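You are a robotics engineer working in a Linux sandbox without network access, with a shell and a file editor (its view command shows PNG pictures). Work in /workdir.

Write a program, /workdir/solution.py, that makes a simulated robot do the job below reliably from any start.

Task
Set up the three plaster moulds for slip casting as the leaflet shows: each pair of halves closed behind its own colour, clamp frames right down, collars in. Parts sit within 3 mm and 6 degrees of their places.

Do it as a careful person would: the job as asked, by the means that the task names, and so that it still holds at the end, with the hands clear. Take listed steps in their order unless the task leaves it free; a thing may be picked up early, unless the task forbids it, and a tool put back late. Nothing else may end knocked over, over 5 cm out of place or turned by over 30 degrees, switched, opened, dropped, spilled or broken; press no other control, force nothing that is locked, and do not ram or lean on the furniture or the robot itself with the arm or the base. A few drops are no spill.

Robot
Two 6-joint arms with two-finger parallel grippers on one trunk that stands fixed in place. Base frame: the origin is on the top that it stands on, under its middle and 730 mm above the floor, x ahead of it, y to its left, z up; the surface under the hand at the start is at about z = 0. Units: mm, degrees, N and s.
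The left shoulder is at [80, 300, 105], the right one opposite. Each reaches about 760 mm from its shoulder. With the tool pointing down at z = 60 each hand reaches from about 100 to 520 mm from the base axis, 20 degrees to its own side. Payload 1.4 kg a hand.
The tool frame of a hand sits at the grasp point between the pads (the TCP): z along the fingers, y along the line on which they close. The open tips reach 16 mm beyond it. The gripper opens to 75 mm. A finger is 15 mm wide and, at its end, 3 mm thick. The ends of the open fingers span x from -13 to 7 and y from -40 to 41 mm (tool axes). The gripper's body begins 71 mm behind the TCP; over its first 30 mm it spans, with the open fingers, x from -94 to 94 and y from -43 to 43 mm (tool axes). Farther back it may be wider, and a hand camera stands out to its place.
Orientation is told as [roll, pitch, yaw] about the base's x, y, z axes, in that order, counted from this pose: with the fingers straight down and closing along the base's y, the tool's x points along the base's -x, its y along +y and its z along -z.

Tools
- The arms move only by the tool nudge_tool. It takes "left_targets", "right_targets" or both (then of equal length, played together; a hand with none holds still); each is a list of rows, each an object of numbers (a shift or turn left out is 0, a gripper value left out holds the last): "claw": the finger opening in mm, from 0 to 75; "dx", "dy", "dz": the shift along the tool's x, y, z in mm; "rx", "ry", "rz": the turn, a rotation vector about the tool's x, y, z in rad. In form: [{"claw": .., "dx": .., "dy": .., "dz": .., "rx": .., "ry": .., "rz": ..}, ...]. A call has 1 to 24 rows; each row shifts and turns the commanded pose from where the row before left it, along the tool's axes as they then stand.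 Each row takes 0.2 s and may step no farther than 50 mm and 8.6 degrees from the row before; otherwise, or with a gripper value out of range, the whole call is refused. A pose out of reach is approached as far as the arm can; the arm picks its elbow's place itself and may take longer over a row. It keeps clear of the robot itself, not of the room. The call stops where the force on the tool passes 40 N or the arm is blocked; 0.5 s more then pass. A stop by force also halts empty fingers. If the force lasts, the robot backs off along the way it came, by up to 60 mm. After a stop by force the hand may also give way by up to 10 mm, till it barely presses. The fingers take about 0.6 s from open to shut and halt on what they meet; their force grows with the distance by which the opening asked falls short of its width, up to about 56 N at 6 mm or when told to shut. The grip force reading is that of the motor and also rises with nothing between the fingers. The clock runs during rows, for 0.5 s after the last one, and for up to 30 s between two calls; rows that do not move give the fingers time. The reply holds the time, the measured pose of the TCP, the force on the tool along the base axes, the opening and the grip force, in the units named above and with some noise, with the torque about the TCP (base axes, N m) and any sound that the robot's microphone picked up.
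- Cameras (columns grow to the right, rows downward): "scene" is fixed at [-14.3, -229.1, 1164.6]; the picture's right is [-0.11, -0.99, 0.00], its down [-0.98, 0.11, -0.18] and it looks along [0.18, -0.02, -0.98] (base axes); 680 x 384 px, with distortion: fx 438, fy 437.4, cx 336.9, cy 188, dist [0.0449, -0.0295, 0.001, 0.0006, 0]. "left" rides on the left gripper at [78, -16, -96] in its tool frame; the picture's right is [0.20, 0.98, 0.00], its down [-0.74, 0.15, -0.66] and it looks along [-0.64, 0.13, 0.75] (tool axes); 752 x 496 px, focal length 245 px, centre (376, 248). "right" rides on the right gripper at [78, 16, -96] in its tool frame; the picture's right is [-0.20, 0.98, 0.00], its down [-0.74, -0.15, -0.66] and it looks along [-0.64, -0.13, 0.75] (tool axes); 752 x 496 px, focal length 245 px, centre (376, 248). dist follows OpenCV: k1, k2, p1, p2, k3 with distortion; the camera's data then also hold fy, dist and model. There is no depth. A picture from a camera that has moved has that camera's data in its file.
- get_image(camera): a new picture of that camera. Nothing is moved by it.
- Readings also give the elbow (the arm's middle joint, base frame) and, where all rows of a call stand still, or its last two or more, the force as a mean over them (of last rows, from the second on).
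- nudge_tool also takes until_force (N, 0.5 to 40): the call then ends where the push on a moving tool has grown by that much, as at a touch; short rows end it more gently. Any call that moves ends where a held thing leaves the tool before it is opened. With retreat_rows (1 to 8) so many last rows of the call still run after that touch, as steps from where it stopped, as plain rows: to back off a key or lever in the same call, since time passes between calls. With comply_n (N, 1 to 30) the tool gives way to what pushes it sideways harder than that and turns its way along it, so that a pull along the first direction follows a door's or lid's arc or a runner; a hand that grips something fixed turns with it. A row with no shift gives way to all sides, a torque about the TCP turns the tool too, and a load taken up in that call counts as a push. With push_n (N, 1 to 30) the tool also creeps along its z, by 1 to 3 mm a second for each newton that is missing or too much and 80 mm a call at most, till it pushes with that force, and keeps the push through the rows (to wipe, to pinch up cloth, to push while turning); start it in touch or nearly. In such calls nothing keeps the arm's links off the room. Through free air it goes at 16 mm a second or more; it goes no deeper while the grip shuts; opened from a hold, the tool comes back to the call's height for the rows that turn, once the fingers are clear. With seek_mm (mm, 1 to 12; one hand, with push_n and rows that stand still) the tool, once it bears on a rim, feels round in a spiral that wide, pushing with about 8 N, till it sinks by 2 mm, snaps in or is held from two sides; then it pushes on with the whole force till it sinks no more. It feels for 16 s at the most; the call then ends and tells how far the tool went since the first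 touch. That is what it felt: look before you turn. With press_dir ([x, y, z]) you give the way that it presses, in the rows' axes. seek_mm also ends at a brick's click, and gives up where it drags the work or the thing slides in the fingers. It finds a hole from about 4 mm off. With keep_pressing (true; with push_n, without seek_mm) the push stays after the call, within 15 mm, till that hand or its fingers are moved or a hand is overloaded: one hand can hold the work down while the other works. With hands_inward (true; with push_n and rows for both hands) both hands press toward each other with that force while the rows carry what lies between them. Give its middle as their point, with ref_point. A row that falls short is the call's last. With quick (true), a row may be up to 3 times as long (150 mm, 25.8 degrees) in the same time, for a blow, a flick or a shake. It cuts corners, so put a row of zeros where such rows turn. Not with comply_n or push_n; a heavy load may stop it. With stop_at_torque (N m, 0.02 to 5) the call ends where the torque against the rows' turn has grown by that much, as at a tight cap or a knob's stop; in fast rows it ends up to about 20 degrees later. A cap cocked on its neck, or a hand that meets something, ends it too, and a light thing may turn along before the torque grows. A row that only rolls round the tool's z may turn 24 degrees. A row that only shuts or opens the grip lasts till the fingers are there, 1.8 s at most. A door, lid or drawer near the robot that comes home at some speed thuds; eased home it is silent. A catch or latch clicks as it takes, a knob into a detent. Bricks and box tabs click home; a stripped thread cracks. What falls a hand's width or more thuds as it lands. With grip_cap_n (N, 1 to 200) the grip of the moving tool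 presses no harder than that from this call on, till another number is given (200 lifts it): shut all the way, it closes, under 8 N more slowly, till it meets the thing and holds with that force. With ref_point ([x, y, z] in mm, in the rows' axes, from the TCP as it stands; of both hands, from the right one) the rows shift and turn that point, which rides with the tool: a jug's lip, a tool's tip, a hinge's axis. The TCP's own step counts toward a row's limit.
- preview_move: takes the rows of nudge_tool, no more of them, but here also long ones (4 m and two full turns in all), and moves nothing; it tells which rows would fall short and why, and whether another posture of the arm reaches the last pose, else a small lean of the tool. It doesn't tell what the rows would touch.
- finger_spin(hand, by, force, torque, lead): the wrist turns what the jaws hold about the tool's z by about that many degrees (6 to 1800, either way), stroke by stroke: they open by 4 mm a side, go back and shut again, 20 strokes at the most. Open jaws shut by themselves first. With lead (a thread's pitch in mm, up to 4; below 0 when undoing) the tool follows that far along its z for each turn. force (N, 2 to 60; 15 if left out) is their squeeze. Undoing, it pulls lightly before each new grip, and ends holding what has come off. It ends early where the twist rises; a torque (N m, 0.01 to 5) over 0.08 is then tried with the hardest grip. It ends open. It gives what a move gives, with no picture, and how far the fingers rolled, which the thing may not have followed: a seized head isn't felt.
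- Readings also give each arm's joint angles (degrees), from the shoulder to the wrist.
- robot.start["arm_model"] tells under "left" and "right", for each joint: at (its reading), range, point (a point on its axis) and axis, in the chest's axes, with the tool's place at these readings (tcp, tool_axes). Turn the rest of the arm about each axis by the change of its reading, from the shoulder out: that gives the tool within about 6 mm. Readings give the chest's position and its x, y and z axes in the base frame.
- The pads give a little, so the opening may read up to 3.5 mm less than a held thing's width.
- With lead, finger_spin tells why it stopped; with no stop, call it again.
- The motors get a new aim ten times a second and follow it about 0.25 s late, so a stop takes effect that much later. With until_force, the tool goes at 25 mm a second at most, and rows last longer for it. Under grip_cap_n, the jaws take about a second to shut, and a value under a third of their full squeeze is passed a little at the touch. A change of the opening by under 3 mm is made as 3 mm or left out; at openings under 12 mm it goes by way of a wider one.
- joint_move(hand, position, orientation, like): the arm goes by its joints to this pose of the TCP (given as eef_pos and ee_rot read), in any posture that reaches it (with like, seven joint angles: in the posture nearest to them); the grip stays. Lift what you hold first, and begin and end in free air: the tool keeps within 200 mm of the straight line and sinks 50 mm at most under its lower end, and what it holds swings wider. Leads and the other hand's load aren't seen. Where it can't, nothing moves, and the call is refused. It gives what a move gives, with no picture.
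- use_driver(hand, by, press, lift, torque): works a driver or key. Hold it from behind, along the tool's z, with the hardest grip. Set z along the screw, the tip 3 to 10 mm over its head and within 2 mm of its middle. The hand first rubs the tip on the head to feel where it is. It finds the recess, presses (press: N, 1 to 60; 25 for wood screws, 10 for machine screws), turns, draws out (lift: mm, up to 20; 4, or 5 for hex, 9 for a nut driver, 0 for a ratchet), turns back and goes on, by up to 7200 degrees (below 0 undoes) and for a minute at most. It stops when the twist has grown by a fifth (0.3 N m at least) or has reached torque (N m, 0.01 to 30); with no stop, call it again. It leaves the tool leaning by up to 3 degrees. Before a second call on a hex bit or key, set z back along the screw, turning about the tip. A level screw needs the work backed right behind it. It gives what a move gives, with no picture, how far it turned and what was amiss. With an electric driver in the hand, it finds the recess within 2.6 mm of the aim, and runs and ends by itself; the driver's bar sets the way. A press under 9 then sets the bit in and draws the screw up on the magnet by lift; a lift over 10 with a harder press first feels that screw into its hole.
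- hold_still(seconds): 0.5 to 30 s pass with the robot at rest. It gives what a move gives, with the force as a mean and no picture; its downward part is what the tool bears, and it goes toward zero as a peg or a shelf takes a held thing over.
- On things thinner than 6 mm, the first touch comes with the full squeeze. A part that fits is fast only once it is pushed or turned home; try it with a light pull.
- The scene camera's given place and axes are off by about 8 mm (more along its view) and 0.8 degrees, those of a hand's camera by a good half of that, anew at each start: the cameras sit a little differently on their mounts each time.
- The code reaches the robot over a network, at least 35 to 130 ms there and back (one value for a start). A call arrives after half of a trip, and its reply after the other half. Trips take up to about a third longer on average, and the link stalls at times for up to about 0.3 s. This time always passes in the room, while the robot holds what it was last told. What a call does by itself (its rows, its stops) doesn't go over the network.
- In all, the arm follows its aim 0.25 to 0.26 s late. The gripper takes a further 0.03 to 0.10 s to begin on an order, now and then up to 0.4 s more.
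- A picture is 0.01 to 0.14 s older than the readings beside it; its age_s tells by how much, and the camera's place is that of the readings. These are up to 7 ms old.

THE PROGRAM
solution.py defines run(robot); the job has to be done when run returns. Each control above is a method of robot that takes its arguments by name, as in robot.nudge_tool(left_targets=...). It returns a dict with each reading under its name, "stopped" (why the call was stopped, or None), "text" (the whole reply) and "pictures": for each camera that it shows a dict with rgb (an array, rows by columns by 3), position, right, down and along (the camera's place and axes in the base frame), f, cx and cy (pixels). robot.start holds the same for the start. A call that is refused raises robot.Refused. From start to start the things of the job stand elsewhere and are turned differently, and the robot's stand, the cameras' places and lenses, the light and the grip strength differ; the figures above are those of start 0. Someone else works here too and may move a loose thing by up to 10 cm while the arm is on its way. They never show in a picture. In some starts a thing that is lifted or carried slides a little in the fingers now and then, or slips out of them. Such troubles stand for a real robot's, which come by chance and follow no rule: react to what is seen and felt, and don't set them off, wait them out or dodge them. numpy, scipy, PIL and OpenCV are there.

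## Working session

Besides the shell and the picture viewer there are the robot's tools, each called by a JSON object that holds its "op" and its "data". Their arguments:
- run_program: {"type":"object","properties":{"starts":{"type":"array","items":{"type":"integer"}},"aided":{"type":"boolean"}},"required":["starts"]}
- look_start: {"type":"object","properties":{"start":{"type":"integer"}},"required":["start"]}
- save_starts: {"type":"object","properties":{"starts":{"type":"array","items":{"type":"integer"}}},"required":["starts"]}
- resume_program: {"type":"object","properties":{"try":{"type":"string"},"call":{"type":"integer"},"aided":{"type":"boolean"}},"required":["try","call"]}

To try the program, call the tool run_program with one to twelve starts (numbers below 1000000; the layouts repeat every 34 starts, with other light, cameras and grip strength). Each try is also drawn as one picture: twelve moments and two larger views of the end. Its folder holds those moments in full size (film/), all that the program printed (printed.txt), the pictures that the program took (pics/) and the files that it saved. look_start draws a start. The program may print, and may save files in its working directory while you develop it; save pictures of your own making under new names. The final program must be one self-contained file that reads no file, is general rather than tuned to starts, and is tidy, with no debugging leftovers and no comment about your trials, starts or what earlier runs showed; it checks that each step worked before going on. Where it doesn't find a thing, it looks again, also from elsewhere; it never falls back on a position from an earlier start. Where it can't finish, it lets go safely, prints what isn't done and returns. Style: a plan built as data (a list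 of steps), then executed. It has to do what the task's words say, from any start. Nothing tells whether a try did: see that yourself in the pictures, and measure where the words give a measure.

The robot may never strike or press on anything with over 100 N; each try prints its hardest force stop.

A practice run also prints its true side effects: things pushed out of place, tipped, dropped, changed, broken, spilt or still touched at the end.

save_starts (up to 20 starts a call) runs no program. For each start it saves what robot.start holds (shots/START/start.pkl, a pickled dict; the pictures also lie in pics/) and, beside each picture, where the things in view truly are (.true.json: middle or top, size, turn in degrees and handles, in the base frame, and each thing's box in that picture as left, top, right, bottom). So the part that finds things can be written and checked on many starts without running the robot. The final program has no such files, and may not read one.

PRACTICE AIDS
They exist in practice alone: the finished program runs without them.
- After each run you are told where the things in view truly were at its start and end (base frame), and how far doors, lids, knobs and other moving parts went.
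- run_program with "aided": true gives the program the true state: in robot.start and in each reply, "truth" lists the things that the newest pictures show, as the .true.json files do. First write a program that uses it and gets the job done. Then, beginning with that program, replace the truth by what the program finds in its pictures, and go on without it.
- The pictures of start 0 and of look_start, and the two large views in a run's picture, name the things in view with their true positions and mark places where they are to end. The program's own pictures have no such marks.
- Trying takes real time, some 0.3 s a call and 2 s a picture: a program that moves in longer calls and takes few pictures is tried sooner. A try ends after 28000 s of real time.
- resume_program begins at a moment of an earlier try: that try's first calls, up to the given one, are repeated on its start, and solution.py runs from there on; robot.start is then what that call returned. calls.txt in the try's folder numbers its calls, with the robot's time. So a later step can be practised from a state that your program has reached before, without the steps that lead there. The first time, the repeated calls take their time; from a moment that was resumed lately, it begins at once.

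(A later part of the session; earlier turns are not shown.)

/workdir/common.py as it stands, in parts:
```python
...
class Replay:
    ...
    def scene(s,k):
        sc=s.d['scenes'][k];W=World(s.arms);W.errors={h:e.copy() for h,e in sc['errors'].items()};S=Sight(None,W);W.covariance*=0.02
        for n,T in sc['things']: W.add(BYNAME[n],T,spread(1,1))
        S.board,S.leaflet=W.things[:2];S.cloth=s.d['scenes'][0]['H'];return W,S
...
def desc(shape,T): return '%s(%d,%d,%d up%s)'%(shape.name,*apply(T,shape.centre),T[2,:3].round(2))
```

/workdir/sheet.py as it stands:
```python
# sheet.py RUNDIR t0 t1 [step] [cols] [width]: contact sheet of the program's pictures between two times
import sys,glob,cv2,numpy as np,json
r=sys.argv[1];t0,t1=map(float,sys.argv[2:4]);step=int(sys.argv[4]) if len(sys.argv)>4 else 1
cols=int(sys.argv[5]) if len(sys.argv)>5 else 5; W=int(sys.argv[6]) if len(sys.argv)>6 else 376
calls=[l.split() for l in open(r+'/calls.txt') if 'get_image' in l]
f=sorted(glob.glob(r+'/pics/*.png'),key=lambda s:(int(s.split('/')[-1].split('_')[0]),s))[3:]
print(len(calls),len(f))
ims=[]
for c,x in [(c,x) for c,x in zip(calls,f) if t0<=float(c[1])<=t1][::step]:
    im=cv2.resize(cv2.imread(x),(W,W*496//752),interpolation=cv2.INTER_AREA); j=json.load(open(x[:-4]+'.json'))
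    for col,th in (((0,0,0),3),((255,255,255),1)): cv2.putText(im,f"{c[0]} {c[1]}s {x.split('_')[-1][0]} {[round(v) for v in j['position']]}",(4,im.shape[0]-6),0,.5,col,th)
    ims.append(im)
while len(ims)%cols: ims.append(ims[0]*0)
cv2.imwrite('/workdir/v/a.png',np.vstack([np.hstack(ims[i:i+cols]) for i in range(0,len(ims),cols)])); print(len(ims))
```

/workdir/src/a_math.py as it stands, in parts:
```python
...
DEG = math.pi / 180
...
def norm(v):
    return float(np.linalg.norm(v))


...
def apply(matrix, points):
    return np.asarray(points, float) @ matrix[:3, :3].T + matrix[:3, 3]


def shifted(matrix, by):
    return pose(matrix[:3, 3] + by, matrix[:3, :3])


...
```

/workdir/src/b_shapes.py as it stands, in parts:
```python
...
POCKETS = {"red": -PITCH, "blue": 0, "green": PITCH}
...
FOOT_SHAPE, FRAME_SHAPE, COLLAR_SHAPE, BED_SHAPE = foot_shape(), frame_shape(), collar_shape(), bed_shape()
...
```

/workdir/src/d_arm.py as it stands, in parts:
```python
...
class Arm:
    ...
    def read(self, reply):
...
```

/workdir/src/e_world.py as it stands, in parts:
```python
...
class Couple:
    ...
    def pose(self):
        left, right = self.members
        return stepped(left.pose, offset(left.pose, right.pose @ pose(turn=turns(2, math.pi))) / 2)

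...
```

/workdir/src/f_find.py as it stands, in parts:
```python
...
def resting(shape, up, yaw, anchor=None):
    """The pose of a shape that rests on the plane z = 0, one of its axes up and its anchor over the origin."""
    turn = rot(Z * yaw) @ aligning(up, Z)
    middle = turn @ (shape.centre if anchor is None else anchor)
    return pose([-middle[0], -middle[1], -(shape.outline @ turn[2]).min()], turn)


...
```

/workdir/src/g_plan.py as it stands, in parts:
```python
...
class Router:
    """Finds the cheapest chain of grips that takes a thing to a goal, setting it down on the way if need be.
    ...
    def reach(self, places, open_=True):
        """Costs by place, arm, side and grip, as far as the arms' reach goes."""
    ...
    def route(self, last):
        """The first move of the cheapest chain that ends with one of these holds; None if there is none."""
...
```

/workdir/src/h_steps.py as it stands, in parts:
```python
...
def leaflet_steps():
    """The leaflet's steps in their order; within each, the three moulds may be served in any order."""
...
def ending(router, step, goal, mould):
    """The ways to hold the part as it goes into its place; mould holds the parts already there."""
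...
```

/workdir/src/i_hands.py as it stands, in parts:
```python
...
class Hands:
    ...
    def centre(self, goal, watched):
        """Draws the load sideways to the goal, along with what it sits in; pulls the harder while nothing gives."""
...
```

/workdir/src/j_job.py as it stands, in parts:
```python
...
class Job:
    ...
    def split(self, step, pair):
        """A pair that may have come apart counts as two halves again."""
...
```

```bash
cd /workdir && ls runs | awk -F'start' '{ l=$2%34; if (l==31) print $0, l}'; cat t_house3.py; sed -n '/^def grips/,/^def aloft/p' solution.py
```

```text
022_start235 31
034_start337 31
import sys
exec(open('/workdir/common.py').read())
np.set_printoptions(precision=0,suppress=True,linewidth=200)
NEW=WRIST_MOTOR; steps=sum(leaflet_steps(),[])
def plan(W,S,thing,sts,daring):
    bed=next(t for t in W.things if t.shape is BED_SHAPE); r=Router(S,thing,lambda *a:0,daring); out=[]
    for s in sts:
        mould=[t for t in W.things if t is not thing and t.shape.radius<100 and norm((t.centre-apply(bed.pose,POCKETS[s.colour]*X))[:2])<25]
        mv=r.route(ending(r,s,bed.pose@s.place,mould)); out.append('%.1f'%mv.cost if mv else '-')
    return '/'.join(out)
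for r in sorted(glob.glob(f'/workdir/runs/{sys.argv[1]}*')):
    R=Replay(os.path.basename(r)); sc=R.d['scenes']; out=[]; total=0
    dos=[l for l in open(r+'/log.txt') if l.startswith('== DO')]
    for k in range(len(sc)):
        n0=sc[k]['n']; n1=sc[k+1]['n'] if k+1<len(sc) else 1e9
        vs=[v for n,v in R.V.items() if n0<=n<n1]
        if not vs: continue
        W,S=R.scene(k); T=Terrain(S); total+=1; worst=None
        for v in vs:
            L=R.arms[HANDS.index(v['hand'])].linkage; q=v['q'][None]
            p=L.chain(q)[0]; M=p[:,3:]+WRIST_MOTOR@(turns(2,q[:,0])@turns(1,q[:,1:4].sum(1))).transpose(0,2,1)
            c=[(M[...,2]-T.at(h,M))[0] for h in T.without_mast]; mast=np.hypot(M[...,0]+(M[...,2]-100)/4.5,M[...,1]).min()
            cls=sum(x.min()>0 for x in c)*(mast>28)
            if cls<2 and (worst is None or c[1].min()<worst[1]): i=c[0].argmin(); worst=(cls,c[1].min(),mast,v['n'],M[0,i],T.at(T.without_mast[0],M)[0,i],L.tool(q)[0,:3,3]); wv=v
        if worst:
            line='   class %d (%.0f, mast %.0f) view %d motor %s map %.0f tcp %s'%worst
            names=[v['load'][0][0] for v in vs if v['load']]
            if names and 'pair' not in names[0]:
                first=next(v for v in vs if v['load']); spot=(first['camera']@first['load'][0][1])[:3,3]
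                thing=min((t for t in W.things if t.shape.name==names[0]),key=lambda t:norm(t.pose[:3,3]-spot)); sts=[s for s in steps if s.shape is thing.shape]
                line+=' | '+names[0]
                for WRIST_MOTOR,d in ((NEW[:1]*0,False),(NEW,False),(NEW,True)): line+='  '+plan(W,S,thing,sts,d)
            out.append(line)
    print(os.path.basename(r),total,'moves',len(out),'near',flush=True); print('\n'.join(out)) if out else None
def grips(shape):
    top, leans = shape.outline[:, 2].max(), range(-40, 41, 10)
    if shape in PAIR_SHAPES.values():
        return [grip_at((0, 0, top - 10), lean, flip, 50, across=-X) for lean in leans for flip in (0, 1)]
    if shape in HALF_SHAPES.values():
        return half_grips(top)
    width, heights, middle, offsets = {FOOT_SHAPE: (56, (15, 18), 7, (-17, 17)),
                                       FRAME_SHAPE: (58, (9.5, 13), 8, (-17, 17)),
                                       COLLAR_SHAPE: (42, (17, 20), 14, ())}[shape]
    found = [grip_at((0, 0, height + abs(lean) / 12), lean, 0, width, cost)
             for lean in leans for height, cost in zip(heights, (0, 0.8))]
    found += [grip_at((x, 0, heights[0] + abs(lean) / 12 - 2), lean, 0, width, FETCH)
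              for lean in range(-60, 61, 15) for x in offsets]
    steep = [side * lean for side in (-1, 1) for lean in (45, 50, 70, 90, 110, 130, 135, 140, 160)] + [180]
    return found + [grip_at((0, 0, heights[0] if abs(lean) < 60 else middle), lean, 0, width, 0.5) for lean in steep]


def overhang(grip, shape, below):
    """How far the fingers stand out over a half's parting face, below some height."""
    points = apply(grip.pose, hand_points(grip.width))
    return points[points[:, 2] < below, 0].max(initial=-99)


def raster(solids, step, heights):
    """Raises a height map to the tops of convex solids."""
    for corners in solids:
        planes = ConvexHull(corners).equations
        low = np.maximum((corners.min(0)[:2] - CORNER) // step, 0).astype(int)
        high = np.minimum((corners.max(0)[:2] - CORNER) // step + 2, heights.shape).astype(int)
        if (high > low).all():
            cells = CORNER + step * (low + np.moveaxis(np.indices(high - low), 0, -1))
            slope = np.where(np.abs(planes[:, 2]) < 1e-4, 1e-4, planes[:, 2])
            levels = -(cells @ planes[:, :2].T + planes[:, 3] - 0.5) / slope
            top, bottom = levels[..., slope > 0].min(-1), levels[..., slope < 0].max(-1)
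            patch = heights[low[0]:high[0], low[1]:high[1]]
            np.maximum(patch, np.where(top >= bottom, top, 0), out=patch)
    return heights


# A motor stands out from the wrist, along the axis of its tilt.
WRIST_MOTOR = surface([drum([(33, -92), (33, -35)], 8)[:, ::-1]], 20)


class Terrain:
    """Height maps of what the hand has to keep clear of, each with a wider margin than the one before."""
    STEP, MARGINS, COSTS = 2.0, (0, 2, 6, 12), (np.inf, 9.0, 3.0, 0.6, 0.0)

    def __init__(self, sight, without=(), resting_arm=None):
        def heights(solids):
            return raster(solids, self.STEP, np.zeros(EXTENT * int(CELL / self.STEP), np.float32))

        def placed(things):
            return [apply(thing.pose, corners) for thing in things for corners in thing.shape.corners]

        things = [thing for thing in sight.world.things if thing not in without and not thing.absent]
        floors = [thing for thing in things if thing.shape in (BOARD_SHAPE, BED_SHAPE)]
        self.floor = heights(placed(floors) + [base_solids(arm.linkage)[1] for arm in sight.world.arms])
        self.parts = heights(placed(set(things) - set(floors) - {sight.leaflet}))
        fixed = placed([sight.leaflet]) + TRUNK[:1] + [base_solids(arm.linkage)[0] for arm in sight.world.arms]
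        if resting_arm:
            fixed += robot_solids(resting_arm.linkage, resting_arm.q)
            fixed.append(apply(sight.world.tool(resting_arm), box((-95, 95), (-65, 65), (-130, 16))))
        fixed = grown(heights(fixed), 4)
        cloth = cv2.resize(sight.cloth, self.floor.shape[::-1], interpolation=cv2.INTER_NEAREST)
        plain = np.maximum.reduce([self.floor, self.parts, fixed, grown(cloth, -12)])
        self.without_mast = [grown(plain, margin // 2) + margin + 4 for margin in (12, 6)]
        self.maps, fixed = [], np.maximum(fixed, grown(heights(TRUNK), 4))
        for margin in self.MARGINS:
            solid = np.maximum(grown(np.maximum(self.parts, fixed), margin // 2), grown(cloth, min(6, 2 * margin - 12)))
            self.maps.append(np.maximum(grown(self.floor, 1) + 0.5 + margin / 8, solid + margin * (solid > 0)))
        self.wide = grown(self.maps[1], 18)

    def at(self, heights, points):
        cells = np.clip((points[..., :2] - CORNER) / self.STEP + 0.5, 0, np.array(heights.shape) - 1).astype(int)
        return heights[cells[..., 0], cells[..., 1]]

    def cost(self, tools, points):
        """For each pose of the tool, the cost of how near the points (tool axes) come to anything."""
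        there = points @ tools[:, :3, :3].transpose(0, 2, 1) + tools[:, None, :3, 3]
        return np.take(self.COSTS, sum((there[..., 2] > self.at(heights, there)).all(1) for heights in self.maps))

    def spares_arm(self, linkage, postures, close=False):
        """Whether the forearm and the motor on the wrist stay clear in each posture, if only closely."""
        points = linkage.chain(postures)[0]
        forearm = np.linspace(points[:, 1], points[:, 2], 7, axis=1)
        wrists = turns(2, postures[:, 0]) @ turns(1, postures[:, 1:4].sum(1))
        motor = points[:, 3:] + WRIST_MOTOR @ wrists.transpose(0, 2, 1)
        x, y, z = np.moveaxis(motor, -1, 0)
        clear = (z > self.at(self.without_mast[close], motor)) & (np.hypot(x + (z - 100) / MAST_SLOPE, y) > 28)
        return clear.all(1) & (forearm[..., 2] - 38 > self.at(self.wide, forearm)).all(1)


def grown(heights, cells):
    return cv2.dilate(heights, disc(cells)) if cells >= 0 else cv2.erode(heights, disc(-cells))


def upward(tools):
    """The way that comes nearest to straight up and still runs along the pads."""
    closing = tools[..., :3, 1]
    return unit(Z - closing * closing[..., 2:])


def raised(tools, by):
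    higher = tools.copy()
    higher[..., :3, 3] += upward(tools) * by
    return higher


def reading(world, arm, tools):
    """About the postures in which the arm truly takes these poses."""
    offsets, _, stand = world.errors[arm.hand][:3]
    return arm.linkage.solve(pose(arm.linkage.base) @ inv(stepped(pose(arm.linkage.base), stand)) @ tools) - offsets


def headroom(world, arm, postures, points):
    """In each posture, how far the points (tool axes) are read to stay from the trunk and from the arms' stands."""
    tools = arm.linkage.tool(postures)
    there, gaps = points @ tools[:, :3, :3].transpose(0, 2, 1) + tools[:, None, :3, 3], []
    for base, plate in [(0 * X, 0), *((other.linkage.base, 80) for other in world.arms)]:
        x, y, z = np.moveaxis(there - base, -1, 0)
        gaps.append(np.sqrt(x ** 2 + y ** 2 + np.maximum(0, z - 122) ** 2) - 18)
        gaps.append(np.sqrt(x ** 2 + np.maximum(0, np.abs(y) - plate) ** 2 + np.maximum(0, z - 24) ** 2))
    return np.min(gaps, (0, 2))


def shunning(arm, tools):
    """The cost of poses like those that did not work out."""
    return sum(2.5 * (((tools[:, :3, :3] * tool[:3, :3]).sum((1, 2)) > 1 + 2 * math.cos(13 * DEG))
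                      & (np.linalg.norm(tools[:, :3, 3] - tool[:3, 3], axis=1) < 15)) for tool in arm.shunned)


def reach_cost(world, arm, tools, rise):
    """How awkward it is for an arm to take these poses and to rise from them; half of the rise is a must."""
    low, high = reading(world, arm, tools), reading(world, arm, raised(tools, rise))
    room, spare = arm.linkage.room(low) / DEG, arm.linkage.room(high) / DEG + 2
    with np.errstate(invalid="ignore"):
        cost = (1 + tools[..., 2, 2]) * 5 + np.maximum(0, 12 - np.minimum(room, spare)) / 6 + np.maximum(0, 4 - spare)
        return np.where((room > 4) & (room + spare > 8), cost + np.maximum(0, 2.2 - low[..., 2] / (20 * DEG)), np.inf)


@dataclass
class Move:
    """One pick and the placement that follows it."""
    arm: Arm
    grip: Grip
    twin: np.ndarray          # which of the thing's like sides the grip is counted from
    goal: np.ndarray          # where the thing ends, counted from that side
    final: bool
    cost: float


@dataclass
class Holds:
    """The ways to hold a thing at a place."""
    place: np.ndarray
    costs: np.ndarray         # by arm, side and grip
    vetted: set = field(default_factory=set)


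class Router:
    """Finds the cheapest chain of grips that takes a thing to a goal, setting it down on the way if need be.

    A daring one lets the hand come very near to other things, and sets a thing down as aslant as it lies.
    """
    RELAY = 4.0

    def __init__(self, sight, thing, risk, daring=False):
        self.sight, self.world, self.thing, self.shape = sight, sight.world, thing, thing.shape
        self.risk, self.daring = risk, daring
        self.terrain, self.grips = Terrain(sight, thing.members), grips(thing.shape)
        self.twins = thing.shape.twins[::2 if len(thing.shape.twins) > 4 else 1]
        self.sides = self.twins[:, None] @ np.array([grip.pose for grip in self.grips])
        self.rise = 30 + self.shape.radius / 2
        points = apply(thing.pose, shape_points(thing.shape))
        sunk = np.clip((self.terrain.at(self.terrain.floor, points) - points[:, 2]).max() - 0.5, 0, 8)
        self.first = Holds(thing.pose, self.costs(shifted(thing.pose, sunk * Z), self.terrain))
        self.stops = None

    def reach(self, places, open_=True):
        """Costs by place, arm, side and grip, as far as the arms' reach goes."""
        tools = places[:, None, None] @ self.sides
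        own = np.array([grip.cost for grip in self.grips])
        costs = np.full((len(places), 2) + self.sides.shape[:2], np.inf)
        for i, arm in enumerate(self.world.arms):
            near = (tools[..., 2, 2] < -0.45) & (np.linalg.norm(tools[..., :3, 3] - arm.linkage.base, axis=-1) < 640)
            costs[:, i][near & open_] = reach_cost(self.world, arm, tools[near & open_], self.rise)
        return costs + own / 2

    def costs(self, place, terrain, least=15):
        """Costs by arm, side and grip of holding the thing at a place, with some headroom at least."""
        costs = self.reach(place[None])[0]
        for g in np.flatnonzero(np.isfinite(costs).any((0, 1))):
            tools, points = place @ self.sides[:, g], hand_points(self.grips[g].opening)
            nearness = np.maximum(terrain.cost(tools, points), terrain.cost(raised(tools, 25), points))
            costs[:, :, g] += np.where(nearness <= terrain.COSTS[2 - self.daring], nearness, np.inf)
        for own, arm in zip(costs, self.world.arms):
            open_ = np.isfinite(own)
            tools = place @ self.sides[open_]
            postures = reading(self.world, arm, tools)
            gaps = headroom(self.world, arm, postures, hand_points(70)[::3])
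            own[open_] += np.where(terrain.spares_arm(arm.linkage, postures, self.daring) & (gaps > least),
                                   np.maximum(0, 70 - gaps) / 8 + shunning(arm, tools), np.inf)
        return costs

    def lay_out_stops(self):
        """Poses in which the thing could be set down on free, level ground: as it lies now, or more upright."""
        terrain, shape = self.terrain, self.shape
        spots = np.column_stack([GRID[::7, ::7].reshape(-1, 2), np.zeros(GRID[::7, ::7].size // 2)])
        depth = on_board(self.sight.board.pose, spots)
        spots[:, 2] = BOARD * (depth > 0)
        taken = grown(np.maximum(terrain.floor, terrain.maps[1] - 2), int(shape.radius / 2) + 6)
        spots = spots[(terrain.at(taken, spots) < spots[:, 2] + 1.5) & (np.abs(depth) > shape.radius) & (depth > -130)
                      & (spots[:, 0] > 90) & (np.hypot(spots[:, 0], spots[:, 1]) > 170)
                      & np.all([np.linalg.norm(spots - arm.linkage.base, axis=1) > 160 for arm in self.world.arms], 0)]
        now, stops, table = shape.up(self.thing.pose), [], []
        ups = [up for up in shape.ups + shape.tumbles
               if up[2] > now[2] + 0.1 or (self.twins[:, :3, :3] @ up @ now).max() > 0.96]
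        for up in ups + [self.thing.pose[2, :3]] * self.daring:
            for yaw in range(0, 360 // len(self.twins) if abs(up[2]) > 0.99 else 360, 20):
                place = resting(shape, up, yaw * DEG)
                lowest = [[(hand_points(grip.width) @ tool[2, :3]).min() + tool[2, 3]
                           for grip, tool in zip(self.grips, side)] for side in place @ self.sides]
                stops.append(np.array([shifted(place, spot) for spot in spots]).reshape(-1, 4, 4))
                table.append(self.reach(stops[-1], np.array(lowest) > 0.8).min(2).reshape(-1, 2 * len(self.grips)))
        self.stops, self.table, self.checked = np.vstack(stops), np.vstack(table), {}
        self.detours = np.linalg.norm(self.stops[:, :2, 3] - self.thing.pose[:2, 3], axis=1) / 1000

    def vet(self, holds, hold):
        """Adds the risk of meeting the robot's own body to a hold's cost, once; tells whether there is any."""
        i, g = divmod(hold, len(self.grips))
        index = i, holds.costs[i, :, g].argmin(), g
        if index in holds.vetted:
            return False
        holds.vetted.add(index)
        risk = self.risk(self.world.arms[i], holds.place @ self.sides[index[1:]], self.grips[g].opening)
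        holds.costs[index] += risk
        return risk > 0

    def cheapest(self, last):
        """The cheapest chain of holds and stops, and its cost."""
        start, end = self.first.costs.min(1).ravel(), last.costs.min(1).ravel()
        if (start + end).min() <= start.min() + end.min() + self.RELAY:
            return [int((start + end).argmin())], (start + end).min()
        if self.stops is None:
            self.lay_out_stops()
        return self.search(start, end)

    def route(self, last):
        """The first move of the cheapest chain that ends with one of these holds; None if there is none."""
        while True:
            chain, cost = self.cheapest(last)
            if not np.isfinite(cost):
                return None
            if not (self.vet(self.first, chain[0]) or self.vet(last, chain[-1])):
                break
        i, g = divmod(chain[0], len(self.grips))
        end = last if len(chain) == 1 else self.checked[chain[1]]
        return Move(self.world.arms[i], self.grips[g], self.twins[self.first.costs[i, :, g].argmin()],
                    end.place @ self.twins[end.costs[i, :, g].argmin()], len(chain) == 1, float(cost))

    def stop(self, index):
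        return Holds(self.stops[index], self.costs(self.stops[index], self.terrain, 65))

    def refuge(self, move, away=0):
        """The nearest good place, so far away at least, to set the thing down from a move's grip; or None."""
        self.lay_out_stops()
        i, g = self.world.arms.index(move.arm), self.grips.index(move.grip)
        estimates, best = self.table[:, i * len(self.grips) + g] + 3 * self.detours, (np.inf, None)
        estimates[self.detours < away / 1000] = np.inf
        for stop in np.argsort(estimates)[:40]:
            if estimates[stop] >= best[0]:
                break
            costs = self.stop(stop).costs[i, :, g] + 3 * self.detours[stop]
            if costs.min() < best[0]:
                best = costs.min(), self.stops[stop] @ self.twins[costs.argmin()]
        return best[1]

    def removal(self):
        """A move that takes the thing out of the way; None if there is none."""
        move = self.route(self.first)
        place = move and self.refuge(move, 70)
        return None if place is None else replace(move, goal=place, final=False)

    def search(self, start, end):
        """The cheapest chain of grips and stops; a stop is checked for obstacles once a chain passes it."""
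        while True:
            holds, rests = [start], []
            for _ in range(4 if len(self.stops) else 0):
                rests.append((holds[-1] + self.table).min(1) + self.detours + self.RELAY)
                holds.append((rests[-1][:, None] + self.table).min(0))
            totals = np.array(holds) + end
            count, grip = np.unravel_index(totals.argmin(), totals.shape)
            chain = [int(grip)]
            for level in reversed(range(count)):
                stop = int((rests[level] + self.table[:, chain[0]]).argmin())
                chain = [int((holds[level] + self.table[stop]).argmin()), stop] + chain
            fresh = set(chain[1::2]) - set(self.checked)
            if not fresh or not np.isfinite(totals.min()):
                return chain, totals.min()
            for stop in fresh:
                self.checked[stop] = self.stop(stop)
                self.table[stop] = self.checked[stop].costs.min(1).ravel()


def aloft(linkage, q, height, inward=1.0):
```

```bash
cd /workdir && python - <<'EOF'
import glob,os,cv2,numpy as np
rows=[]
for s in (337,368,374):
    fs=sorted(glob.glob(f'runs/034_start{s}/pics/*t.png'),key=lambda f:int(os.path.basename(f).split('_')[0]))
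    rows.append(np.hstack([cv2.resize(cv2.imread(f),(564,372)) for f in fs[-5:-2]]))
cv2.imwrite('v/a.png',np.vstack(rows))
EOF
```

```text
(no output)
```

View /workdir/v/a.png

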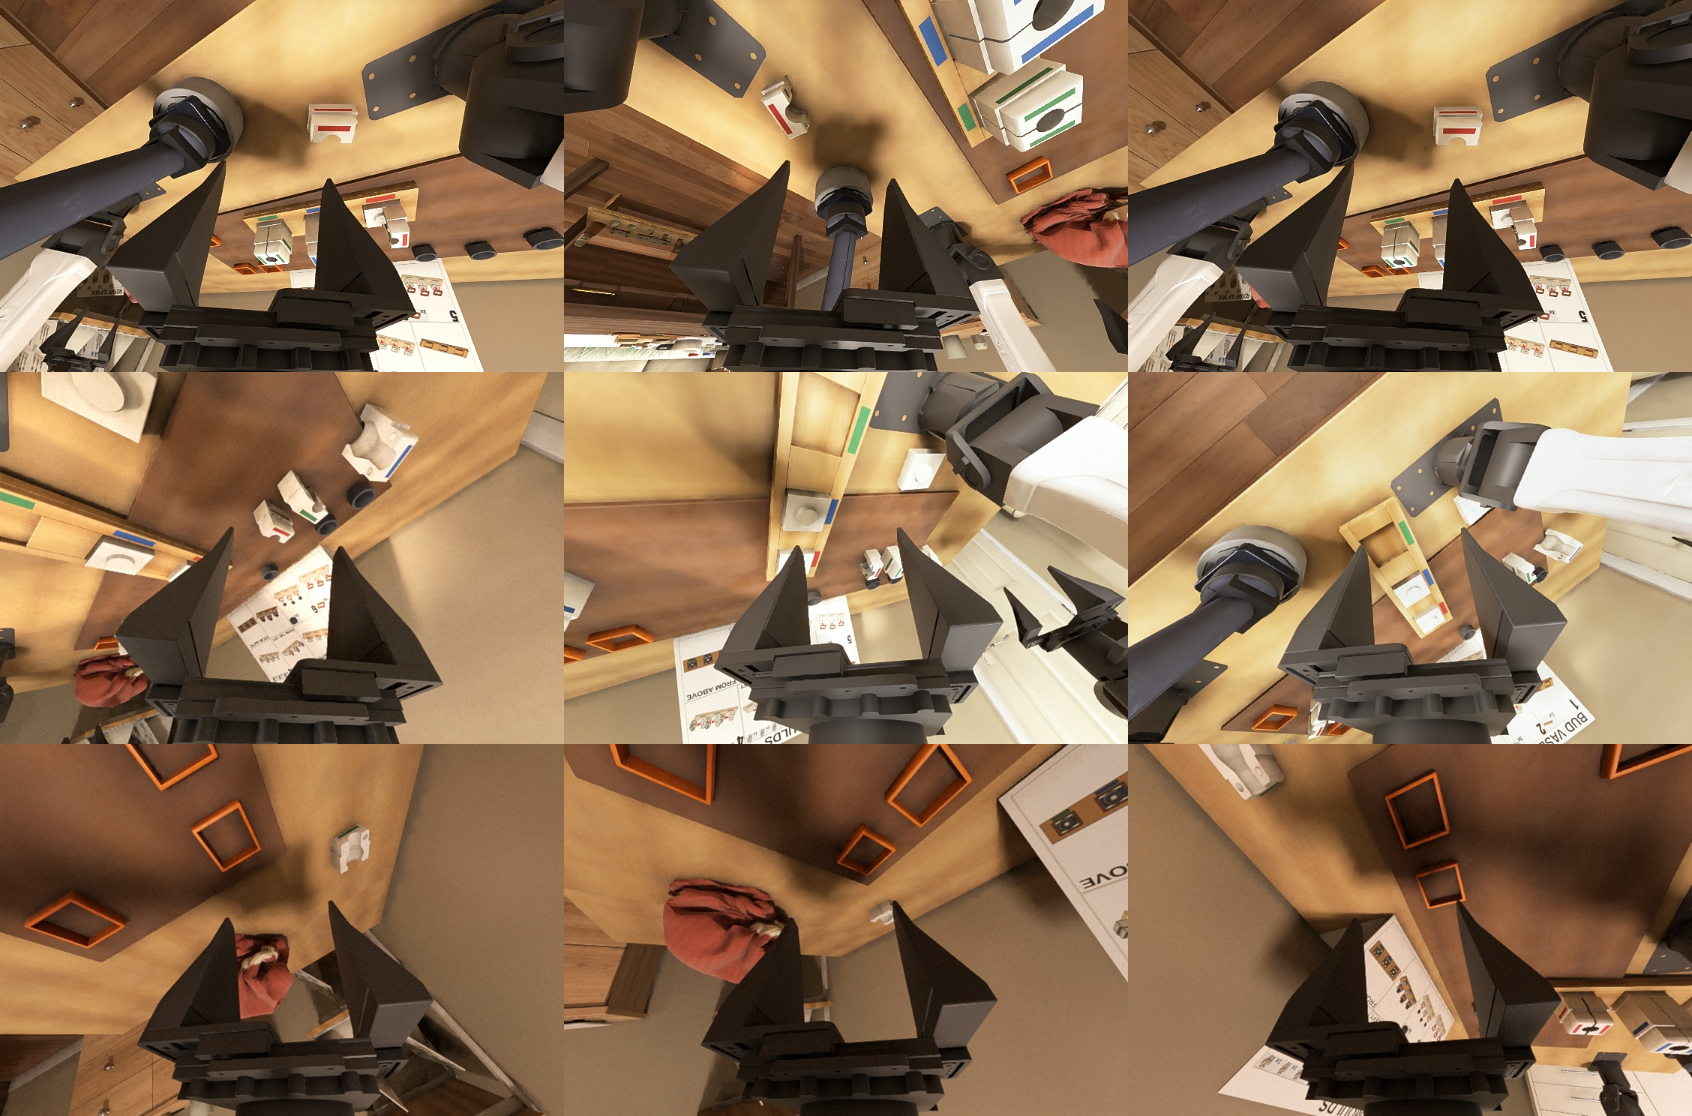

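```bash
cd /workdir && export OMP_NUM_THREADS=1 OPENBLAS_NUM_THREADS=1 && cat > t_three.py <<'EOF'
import sys
exec(open('/workdir/common.py').read())
np.set_printoptions(precision=1,suppress=True,linewidth=200)
NEW=WRIST_MOTOR; steps=sum(leaflet_steps(),[])
def plan(W,S,thing,s,daring):
    bed=next(t for t in W.things if t.shape is BED_SHAPE); r=Router(S,thing,lambda *a:0,daring)
    mould=[t for t in W.things if t is not thing and t.shape.radius<100 and norm((t.centre-apply(bed.pose,POCKETS[s.colour]*X))[:2])<25]
    last=ending(r,s,bed.pose@s.place,mould); mv=r.route(last)
    return 'reach %s first %s last %s route %s'%(np.isfinite(r.reach(thing.pose[None])[0]).sum((1,2)),np.isfinite(r.first.costs).sum((1,2)),np.isfinite(last.costs).sum((1,2)),'%.1f %s'%(mv.cost,mv.arm.hand) if mv else '-')
def case(run,k,name,near,new,stage,colour):
    global WRIST_MOTOR
    R=Replay(run); W,S=R.scene(k); th=min((t for t in W.things if t.shape.name==name),key=lambda t:norm(t.centre[:2]-near))
    print(run,desc(th.shape,th.pose))
    for P in new(th):
        th.pose=P; s=next(s for s in steps if (s.stage,s.colour)==(stage,colour)); print(' at',desc(th.shape,P))
        for WRIST_MOTOR,d,l in ((NEW[:1]*0,False,'old'),(NEW[:1]*0,True,'old daring'),(NEW,True,'new daring')): print('   ',l,plan(W,S,th,s,d),flush=True)
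def at(th,c,yaw,up=Z):
    P=resting(th.shape,up,yaw*DEG); return shifted(P,np.r_[c-apply(P,th.shape.centre)[:2],0])
if sys.argv[1]=='a':
    print([l.strip()[:110] for l in open('runs/022_start235/log.txt') if 'DO' in l and 'red' in l and 'half' in l or 'TROUB' in l or 'risk' in l and '== ' in l][:24])
    case('022_start235',7,'red half',(62,160),lambda th:[th.pose,at(th,(66,155),156+180)],'right half','red')
else:
    case('020_start164',0,'foot',(165,325),lambda th:[th.pose,at(th,(140,307),-87)],'foot','green')
    case('027_start272',7,'green half',(308,-645),lambda th:[at(th,(550,-707),y,X) for y in (-94,)],'right half','green')
EOF
(timeout 100 python t_three.py a > /tmp/a.txt 2>&1 & timeout 100 python t_three.py b > /tmp/b.txt 2>&1; wait); cat /tmp/a.txt /tmp/b.txt
```

```text
['== risk left [265. 305.  34.] [-0.  0. -1.] 0', '== risk right [ 279. -305.   31.] [ 0.2  0.2 -1. ] 0', '== risk right [ 281. -305.   30.] [ 0.   0.2 -1. ] 0', '== risk left [ 64. 163.  42.] [ 0.  -0.1 -1. ] inf', '== risk left [ 62. 164.  41.] [ 0.2 -0.2 -1. ] inf', '== risk left [ 65. 162.  42.] [-0.1  0.  -1. ] inf', '== risk left [ 59. 165.  41.] [ 0.  -0.1 -1. ] inf', '== risk left [ 61. 164.  41.] [-0.1  0.  -1. ] inf', '== risk left [ 58. 166.  41.] [ 0.2 -0.2 -1. ] inf', '== risk left [ 67. 161.  41.] [-0.3  0.1 -1. ] inf', '== risk left [ 62. 164.  41.] [-0.3  0.1 -1. ] inf', '== risk left [ 61. 164.  41.] [ 0.3 -0.2 -0.9] inf', '== risk left [ 68. 160.  41.] [-0.4  0.2 -0.9] inf', '== risk left [ 64. 163.  40.] [-0.4  0.2 -0.9] inf', '== risk left [ 56. 167.  41.] [ 0.3 -0.2 -0.9] inf', '== risk left [ 65. 164.  62.] [ 0.  -0.1 -1. ] inf', '== risk right [ 72. 158.  39.] [-0.5  0.3 -0.8] inf', '== risk right [ 67. 161.  41.] [-0.3  0.1 -1. ] inf', '== risk right [ 65. 162.  42.]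 [-0.1  0.  -1. ] inf', '== risk right [ 70. 161.  61.] [-0.4  0.2 -0.9] inf', '== risk right [ 62. 164.  41.] [-0.3  0.1 -1. ] inf', '== risk right [ 68. 160.  41.] [-0.4  0.2 -0.9] inf', '== risk right [ 69. 159.  40.] [-0.5  0.3 -0.8] inf', '== risk right [ 61. 164.  41.] [-0.1  0.  -1. ] inf']
022_start235 red half(59,154,23 up[ 0. -0.  1.])
 at red half(59,154,23 up[ 0. -0.  1.])
    old reach [65 43] first [41 29] last [15  3] route 5.5 left
    old daring reach [65 43] first [41 29] last [16  3] route 5.5 left
    new daring reach [65 43] first [36 29] last [16  3] route 5.5 left
 at red half(66,155,23 up[0. 0. 1.])
    old reach [65 43] first [41 26] last [15  3] route 6.0 left
    old daring reach [65 43] first [41 26] last [16  3] route 6.0 left
    new daring reach [65 43] first [36 24] last [16  3] route 6.0 left
020_start164 foot(160,326,16 up[0.2 0.  1. ])
 at foot(160,326,16 up[0.2 0.  1. ])
    old reach [84  6] first [7 0] last [32  3] route 11.1 left
    old daring reach [84  6] first [8 0] last [34  3] route 11.1 left
    new daring reach [84  6] first [7 0] last [34  3] route 11.1 left
 at foot(140,307,11 up[0. 0. 1.])
    old reach [87  8] first [2 0] last [32  3] route 13.7 left
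    old daring reach [87  8] first [3 0] last [34  3] route 13.7 left
    new daring reach [87  8] first [1 0] last [34  3] route 14.5 left
027_start272 green half(315,-640,38 up[-0.  0.  1.])
 at green half(550,-707,14 up[1. 0. 0.])
    old reach [0 0] first [0 0] last [ 2 12] route -
    old daring reach [0 0] first [0 0] last [ 2 12] route -
    new daring reach [0 0] first [0 0] last [ 2 12] route -
```

```bash
cd /workdir && grep "== " runs/022_start235/log.txt | grep -v "SEEN\|RESULT" | awk '/risk.*inf/ {n++; next} {if (n) print "   ("n" refused)"; n=0; print}' | cut -c1-130 | head -50; grep "== " runs/020_start164/log.txt | grep -v "SEEN\|RESULT" | head -22 | cut -c1-130; python - <<'EOF'
import itertools
for s in (337,368):
    L=[l.split() for l in open(f'runs/034_start{s}/calls.txt')]
    print(s,[(g[0][1],len(g)) for k,g in ((k,list(g)) for k,g in itertools.groupby(L,key=lambda l:l[3])) if k=='preview_move' and len(g)>2])
EOF
grep -A3 "preview" runs/022_start235/log.txt | grep preview | cut -c1-260 | sed 's/[0-9.]\+/N/g' | sort | uniq -c | sort -rn | head -8;  sed -n '/^def half_grips/,/^def grips/p' solution.py; sed -n '/^def grip_at/,/^def half_grips/p' solution.py
```

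```text
== SCENE missing []
== risk left [265. 305.  34.] [-0.  0. -1.] 0
== risk right [ 279. -305.   31.] [ 0.2  0.2 -1. ] 0
== risk right [ 281. -305.   30.] [ 0.   0.2 -1. ] 0
== DO foot of the red mould left True 0.00 [232. 450.  20.] 0 56
== DO foot of the blue mould left True 0.00 [265. 305.  20.] 0 56
== DO foot of the green mould right True 0.10 [ 280. -302.   17.] 0 56
   (29 refused)
== risk left [ 56. 149.  62.] [ 0.  -0.1 -1. ] 6
   (15 refused)
== risk right [ 73. 159.  58.] [-0.7  0.4 -0.5] 6
   (1 refused)
== DO left half of the blue mould left True 0.30 [350. 456.  44.] 0 56
== LOST red half [ 64. 163.  39.]
== SCENE missing []
   (33 refused)
== risk left [ 54. 138.  45.] [ 0. -0. -1.] 0
== DO left half of the green mould left True 0.30 [351. 398.  39.] 10 56
== DO left half of the red mould right False 4.20 [ 366. -180.   33.] 0 56
== risk left [ 145. -113.   25.] [ 0.  0. -1.] 0
== DO left half of the red mould left True 0.00 [ 145. -113.   23.] 0 56
== DO right half of the green mould right True 1.30 [ 385. -280.   39.] 10 56
   (1 refused)
== DO right half of the blue mould right True 3.30 [ 364. -116.   44.] 10 56
   (17 refused)
== risk left [ 54. 141.  45.] [-0.  0. -1.] 0
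== DO right half of the red mould left False 10.80 [ 60. 157.  23.] 0 25
== risk left [227. 308.  34.] [ 0.1 -0.2 -1. ] 0
== DO right half of the red mould left True 0.30 [228. 307.  32.] 10 56
== DO closed pair of the red mould left True 0.20 [262. 196.  61.] 0 50
== DO closed pair of the blue mould left True 0.50 [259.  93.  73.] 10 50
== UNDO closed pair of the blue mould
== SPLIT blue
== DO closed pair of the blue mould left True 0.50 [258.  95.  75.] 10 50
== DO closed pair of the green mould right True 0.90 [258. -12.  68.] 10 50
== risk left [257. 199.  83.] [ 0.5 -0.  -0.9] 0
== risk right [ 265. -223.   29.] [ 0.2  0.  -1. ] 0
== DO frame of the green mould right True 0.70 [ 464. -129.   17.] 10 58
== DO frame of the blue mould right True 1.50 [ 466. -224.   17.] 20 58
== DO frame of the red mould left True 2.80 [ 266. -223.   17.] 30 58
== SLID [3.5 0.0 3.2 0.1 8.5 -0.2]
== DO collar of the red mould left True 0.30 [448. 274.  22.] 10 42
== DO collar of the blue mould left True 0.50 [460. 375.  22.] 10 42
== DO collar of the green mould left True 0.80 [434. 464.  22.] 10 42
== END cpu 224.48
== SCENE missing []
== risk left [243. 278.  34.] [ 0. -0. -1.] 0
== risk left [ 83. 147.  41.] [-0.  -0.1 -1. ] 6
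== risk left [ 84. 147.  41.] [-0.2 -0.1 -1. ] 6
== risk left [243. 278.  37.] [ 0. -0. -1.] 0
== risk left [ 83. 147.  44.] [-0.  -0.1 -1. ] 6
== risk left [ 81. 148.  41.] [ 0.2 -0.1 -1. ] inf
== risk left [ 81. 148.  44.] [ 0.2 -0.1 -1. ] 6
== risk left [ 84. 147.  44.] [-0.2 -0.1 -1. ] 0
== risk left [ 167. -218.   33.] [-0.1 -0.2 -1. ] 0
== risk left [185. 125.  44.] [ 0.1  0.2 -1. ] 0
== risk left [ 86. 147.  42.] [-0.3 -0.1 -0.9] 0
== risk left [163. 326.  32.] [-0.5  0.  -0.9] 6
== risk left [163. 326.  35.] [-0.5  0.  -0.9] 6
== risk left [162. 326.  32.] [-0.3  0.  -1. ] inf
== risk left [179. 326.  34.] [-0.3  0.  -1. ] inf
== risk left [161. 326.  35.] [-0.3  0.  -1. ] inf
== risk left [157. 332.  31.] [ 0.2 -0.6 -0.8] inf
== risk left [156. 332.  34.] [ 0.2 -0.6 -0.8] inf
== risk left [ 89. 146.  42.] [-0.6  0.  -0.8] 0
== DO foot of the green mould left True 4.10 [243. 278.  20.] 10 56
== SLID [-0.4 0.1 -2.0 -1.0 -2.4 0.6]
337 [('72.4', 7), ('202.8', 29), ('259.8', 5), ('353.8', 3), ('422.1', 53), ('567.2', 3)]
368 [('72.5', 31), ('211.2', 3)]
     38 preview left hand would fall short: row N, N, N, N, N, N (row N: the arm would meet the robot's body; short by N mm and N degrees; no clear posture reaches the last pose from here)
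     19 preview right hand would fall short: row N, N, N, N (row N: the arm would meet the robot's body; short by N mm and N degrees; no clear posture reaches the last pose from here)
     14 preview left hand would fall short: row N, N, N, N, N (row N: the arm would meet the robot's body; short by N mm and N degrees; no clear posture reaches the last pose from here)
      6 preview right hand would fall short: row N, N, N, N, N, N (row N: the arm would meet the robot's body; short by N mm and N degrees; no clear posture reaches the last pose from here)
      4 preview right hand would fall short: row N (row N: the arm would meet the robot's body; short by N mm and N degrees; no clear posture reaches the last pose from here; it does with the tool turned by [N, -N, -N] degrees about the base axes)
      4 preview left hand would fall short: row N, N, N, N, N, N, N (row N: the arm would meet the robot's body; short by N mm and N degrees; no clear posture reaches the last pose from here)
      3 preview left hand would fall short: row N, N (row N: the arm would meet the robot's body; short by N mm and N degrees; no clear posture reaches the last pose from here; it does with the tool turned by [N, N, -N] degrees about the base axes)
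      2 preview right hand would fall short: row N (row N: the arm would meet the robot's body; short by N mm and N degrees; no clear posture reaches the last pose from here; it does with the tool turned by [N, N, -N] degrees about the base axes)
def half_grips(height):
    found, step = [], height - SHOULDER
    for lean, flip in itertools.product(range(-180, 180, 10), (0, 1)):
        if abs(lean) <= 50:
            found += [grip_at((x, 0, step - 8), lean, flip, 56, cost) for x, cost in ((-14, 0), (-19, 0.2))]
        if abs(lean) >= 40:
            found.append(grip_at((-14 + 3 * np.sign(lean), 0, step - 9), lean, flip, 56, 0.1))
        if abs(lean) in (0, 30, 50, 60, 90, 120, 140):
            cost = 0.6 if 50 <= abs(lean) <= 60 else FETCH
            found.append(grip_at((-12.5 + np.sign(lean), 0, height - 10), lean, flip, 50, cost))
    for side, flip, lean in itertools.product((-1, 1), (0, 1), range(-40, 41, 20)):
        found.append(grip_at((-12.5, 17 * side, height - 11), lean, flip, 25, FETCH, -X))
        found += [grip_at((x, 19 * side, height / 2), lean, flip, height, FETCH, Z, up)
                  for x, up in ((-11, X), (-15, -X)) if height < 60]
    return found + [grip_at((-14, 22 * side, step - 9), lean * side, side < 0, 30, FETCH, -X)
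                    for side in (-1, 1) for lean in (42, 46, 50, 70, 90)]


@functools.cache
def grips(shape):
def grip_at(point, lean, flip, width, cost=0.0, across=Y, up=Z):
    """The fingers close across one of the thing's axes; the hand comes from another and leans about the first."""
    turn = np.column_stack([np.cross(across, up), across, up]) @ turns(1, lean * DEG) @ TOOL_DOWN
    turn = turn @ turns(2, flip * math.pi)
    return Grip(pose(np.asarray(point, float) - turn @ BITE, turn), width, cost)


def half_grips(height):
```

```bash
cd /workdir && export OMP_NUM_THREADS=1 OPENBLAS_NUM_THREADS=1 && python sheet.py runs/034_start368 130 290 2 5 340 2>&1 | tail -1
```

```text
15
```

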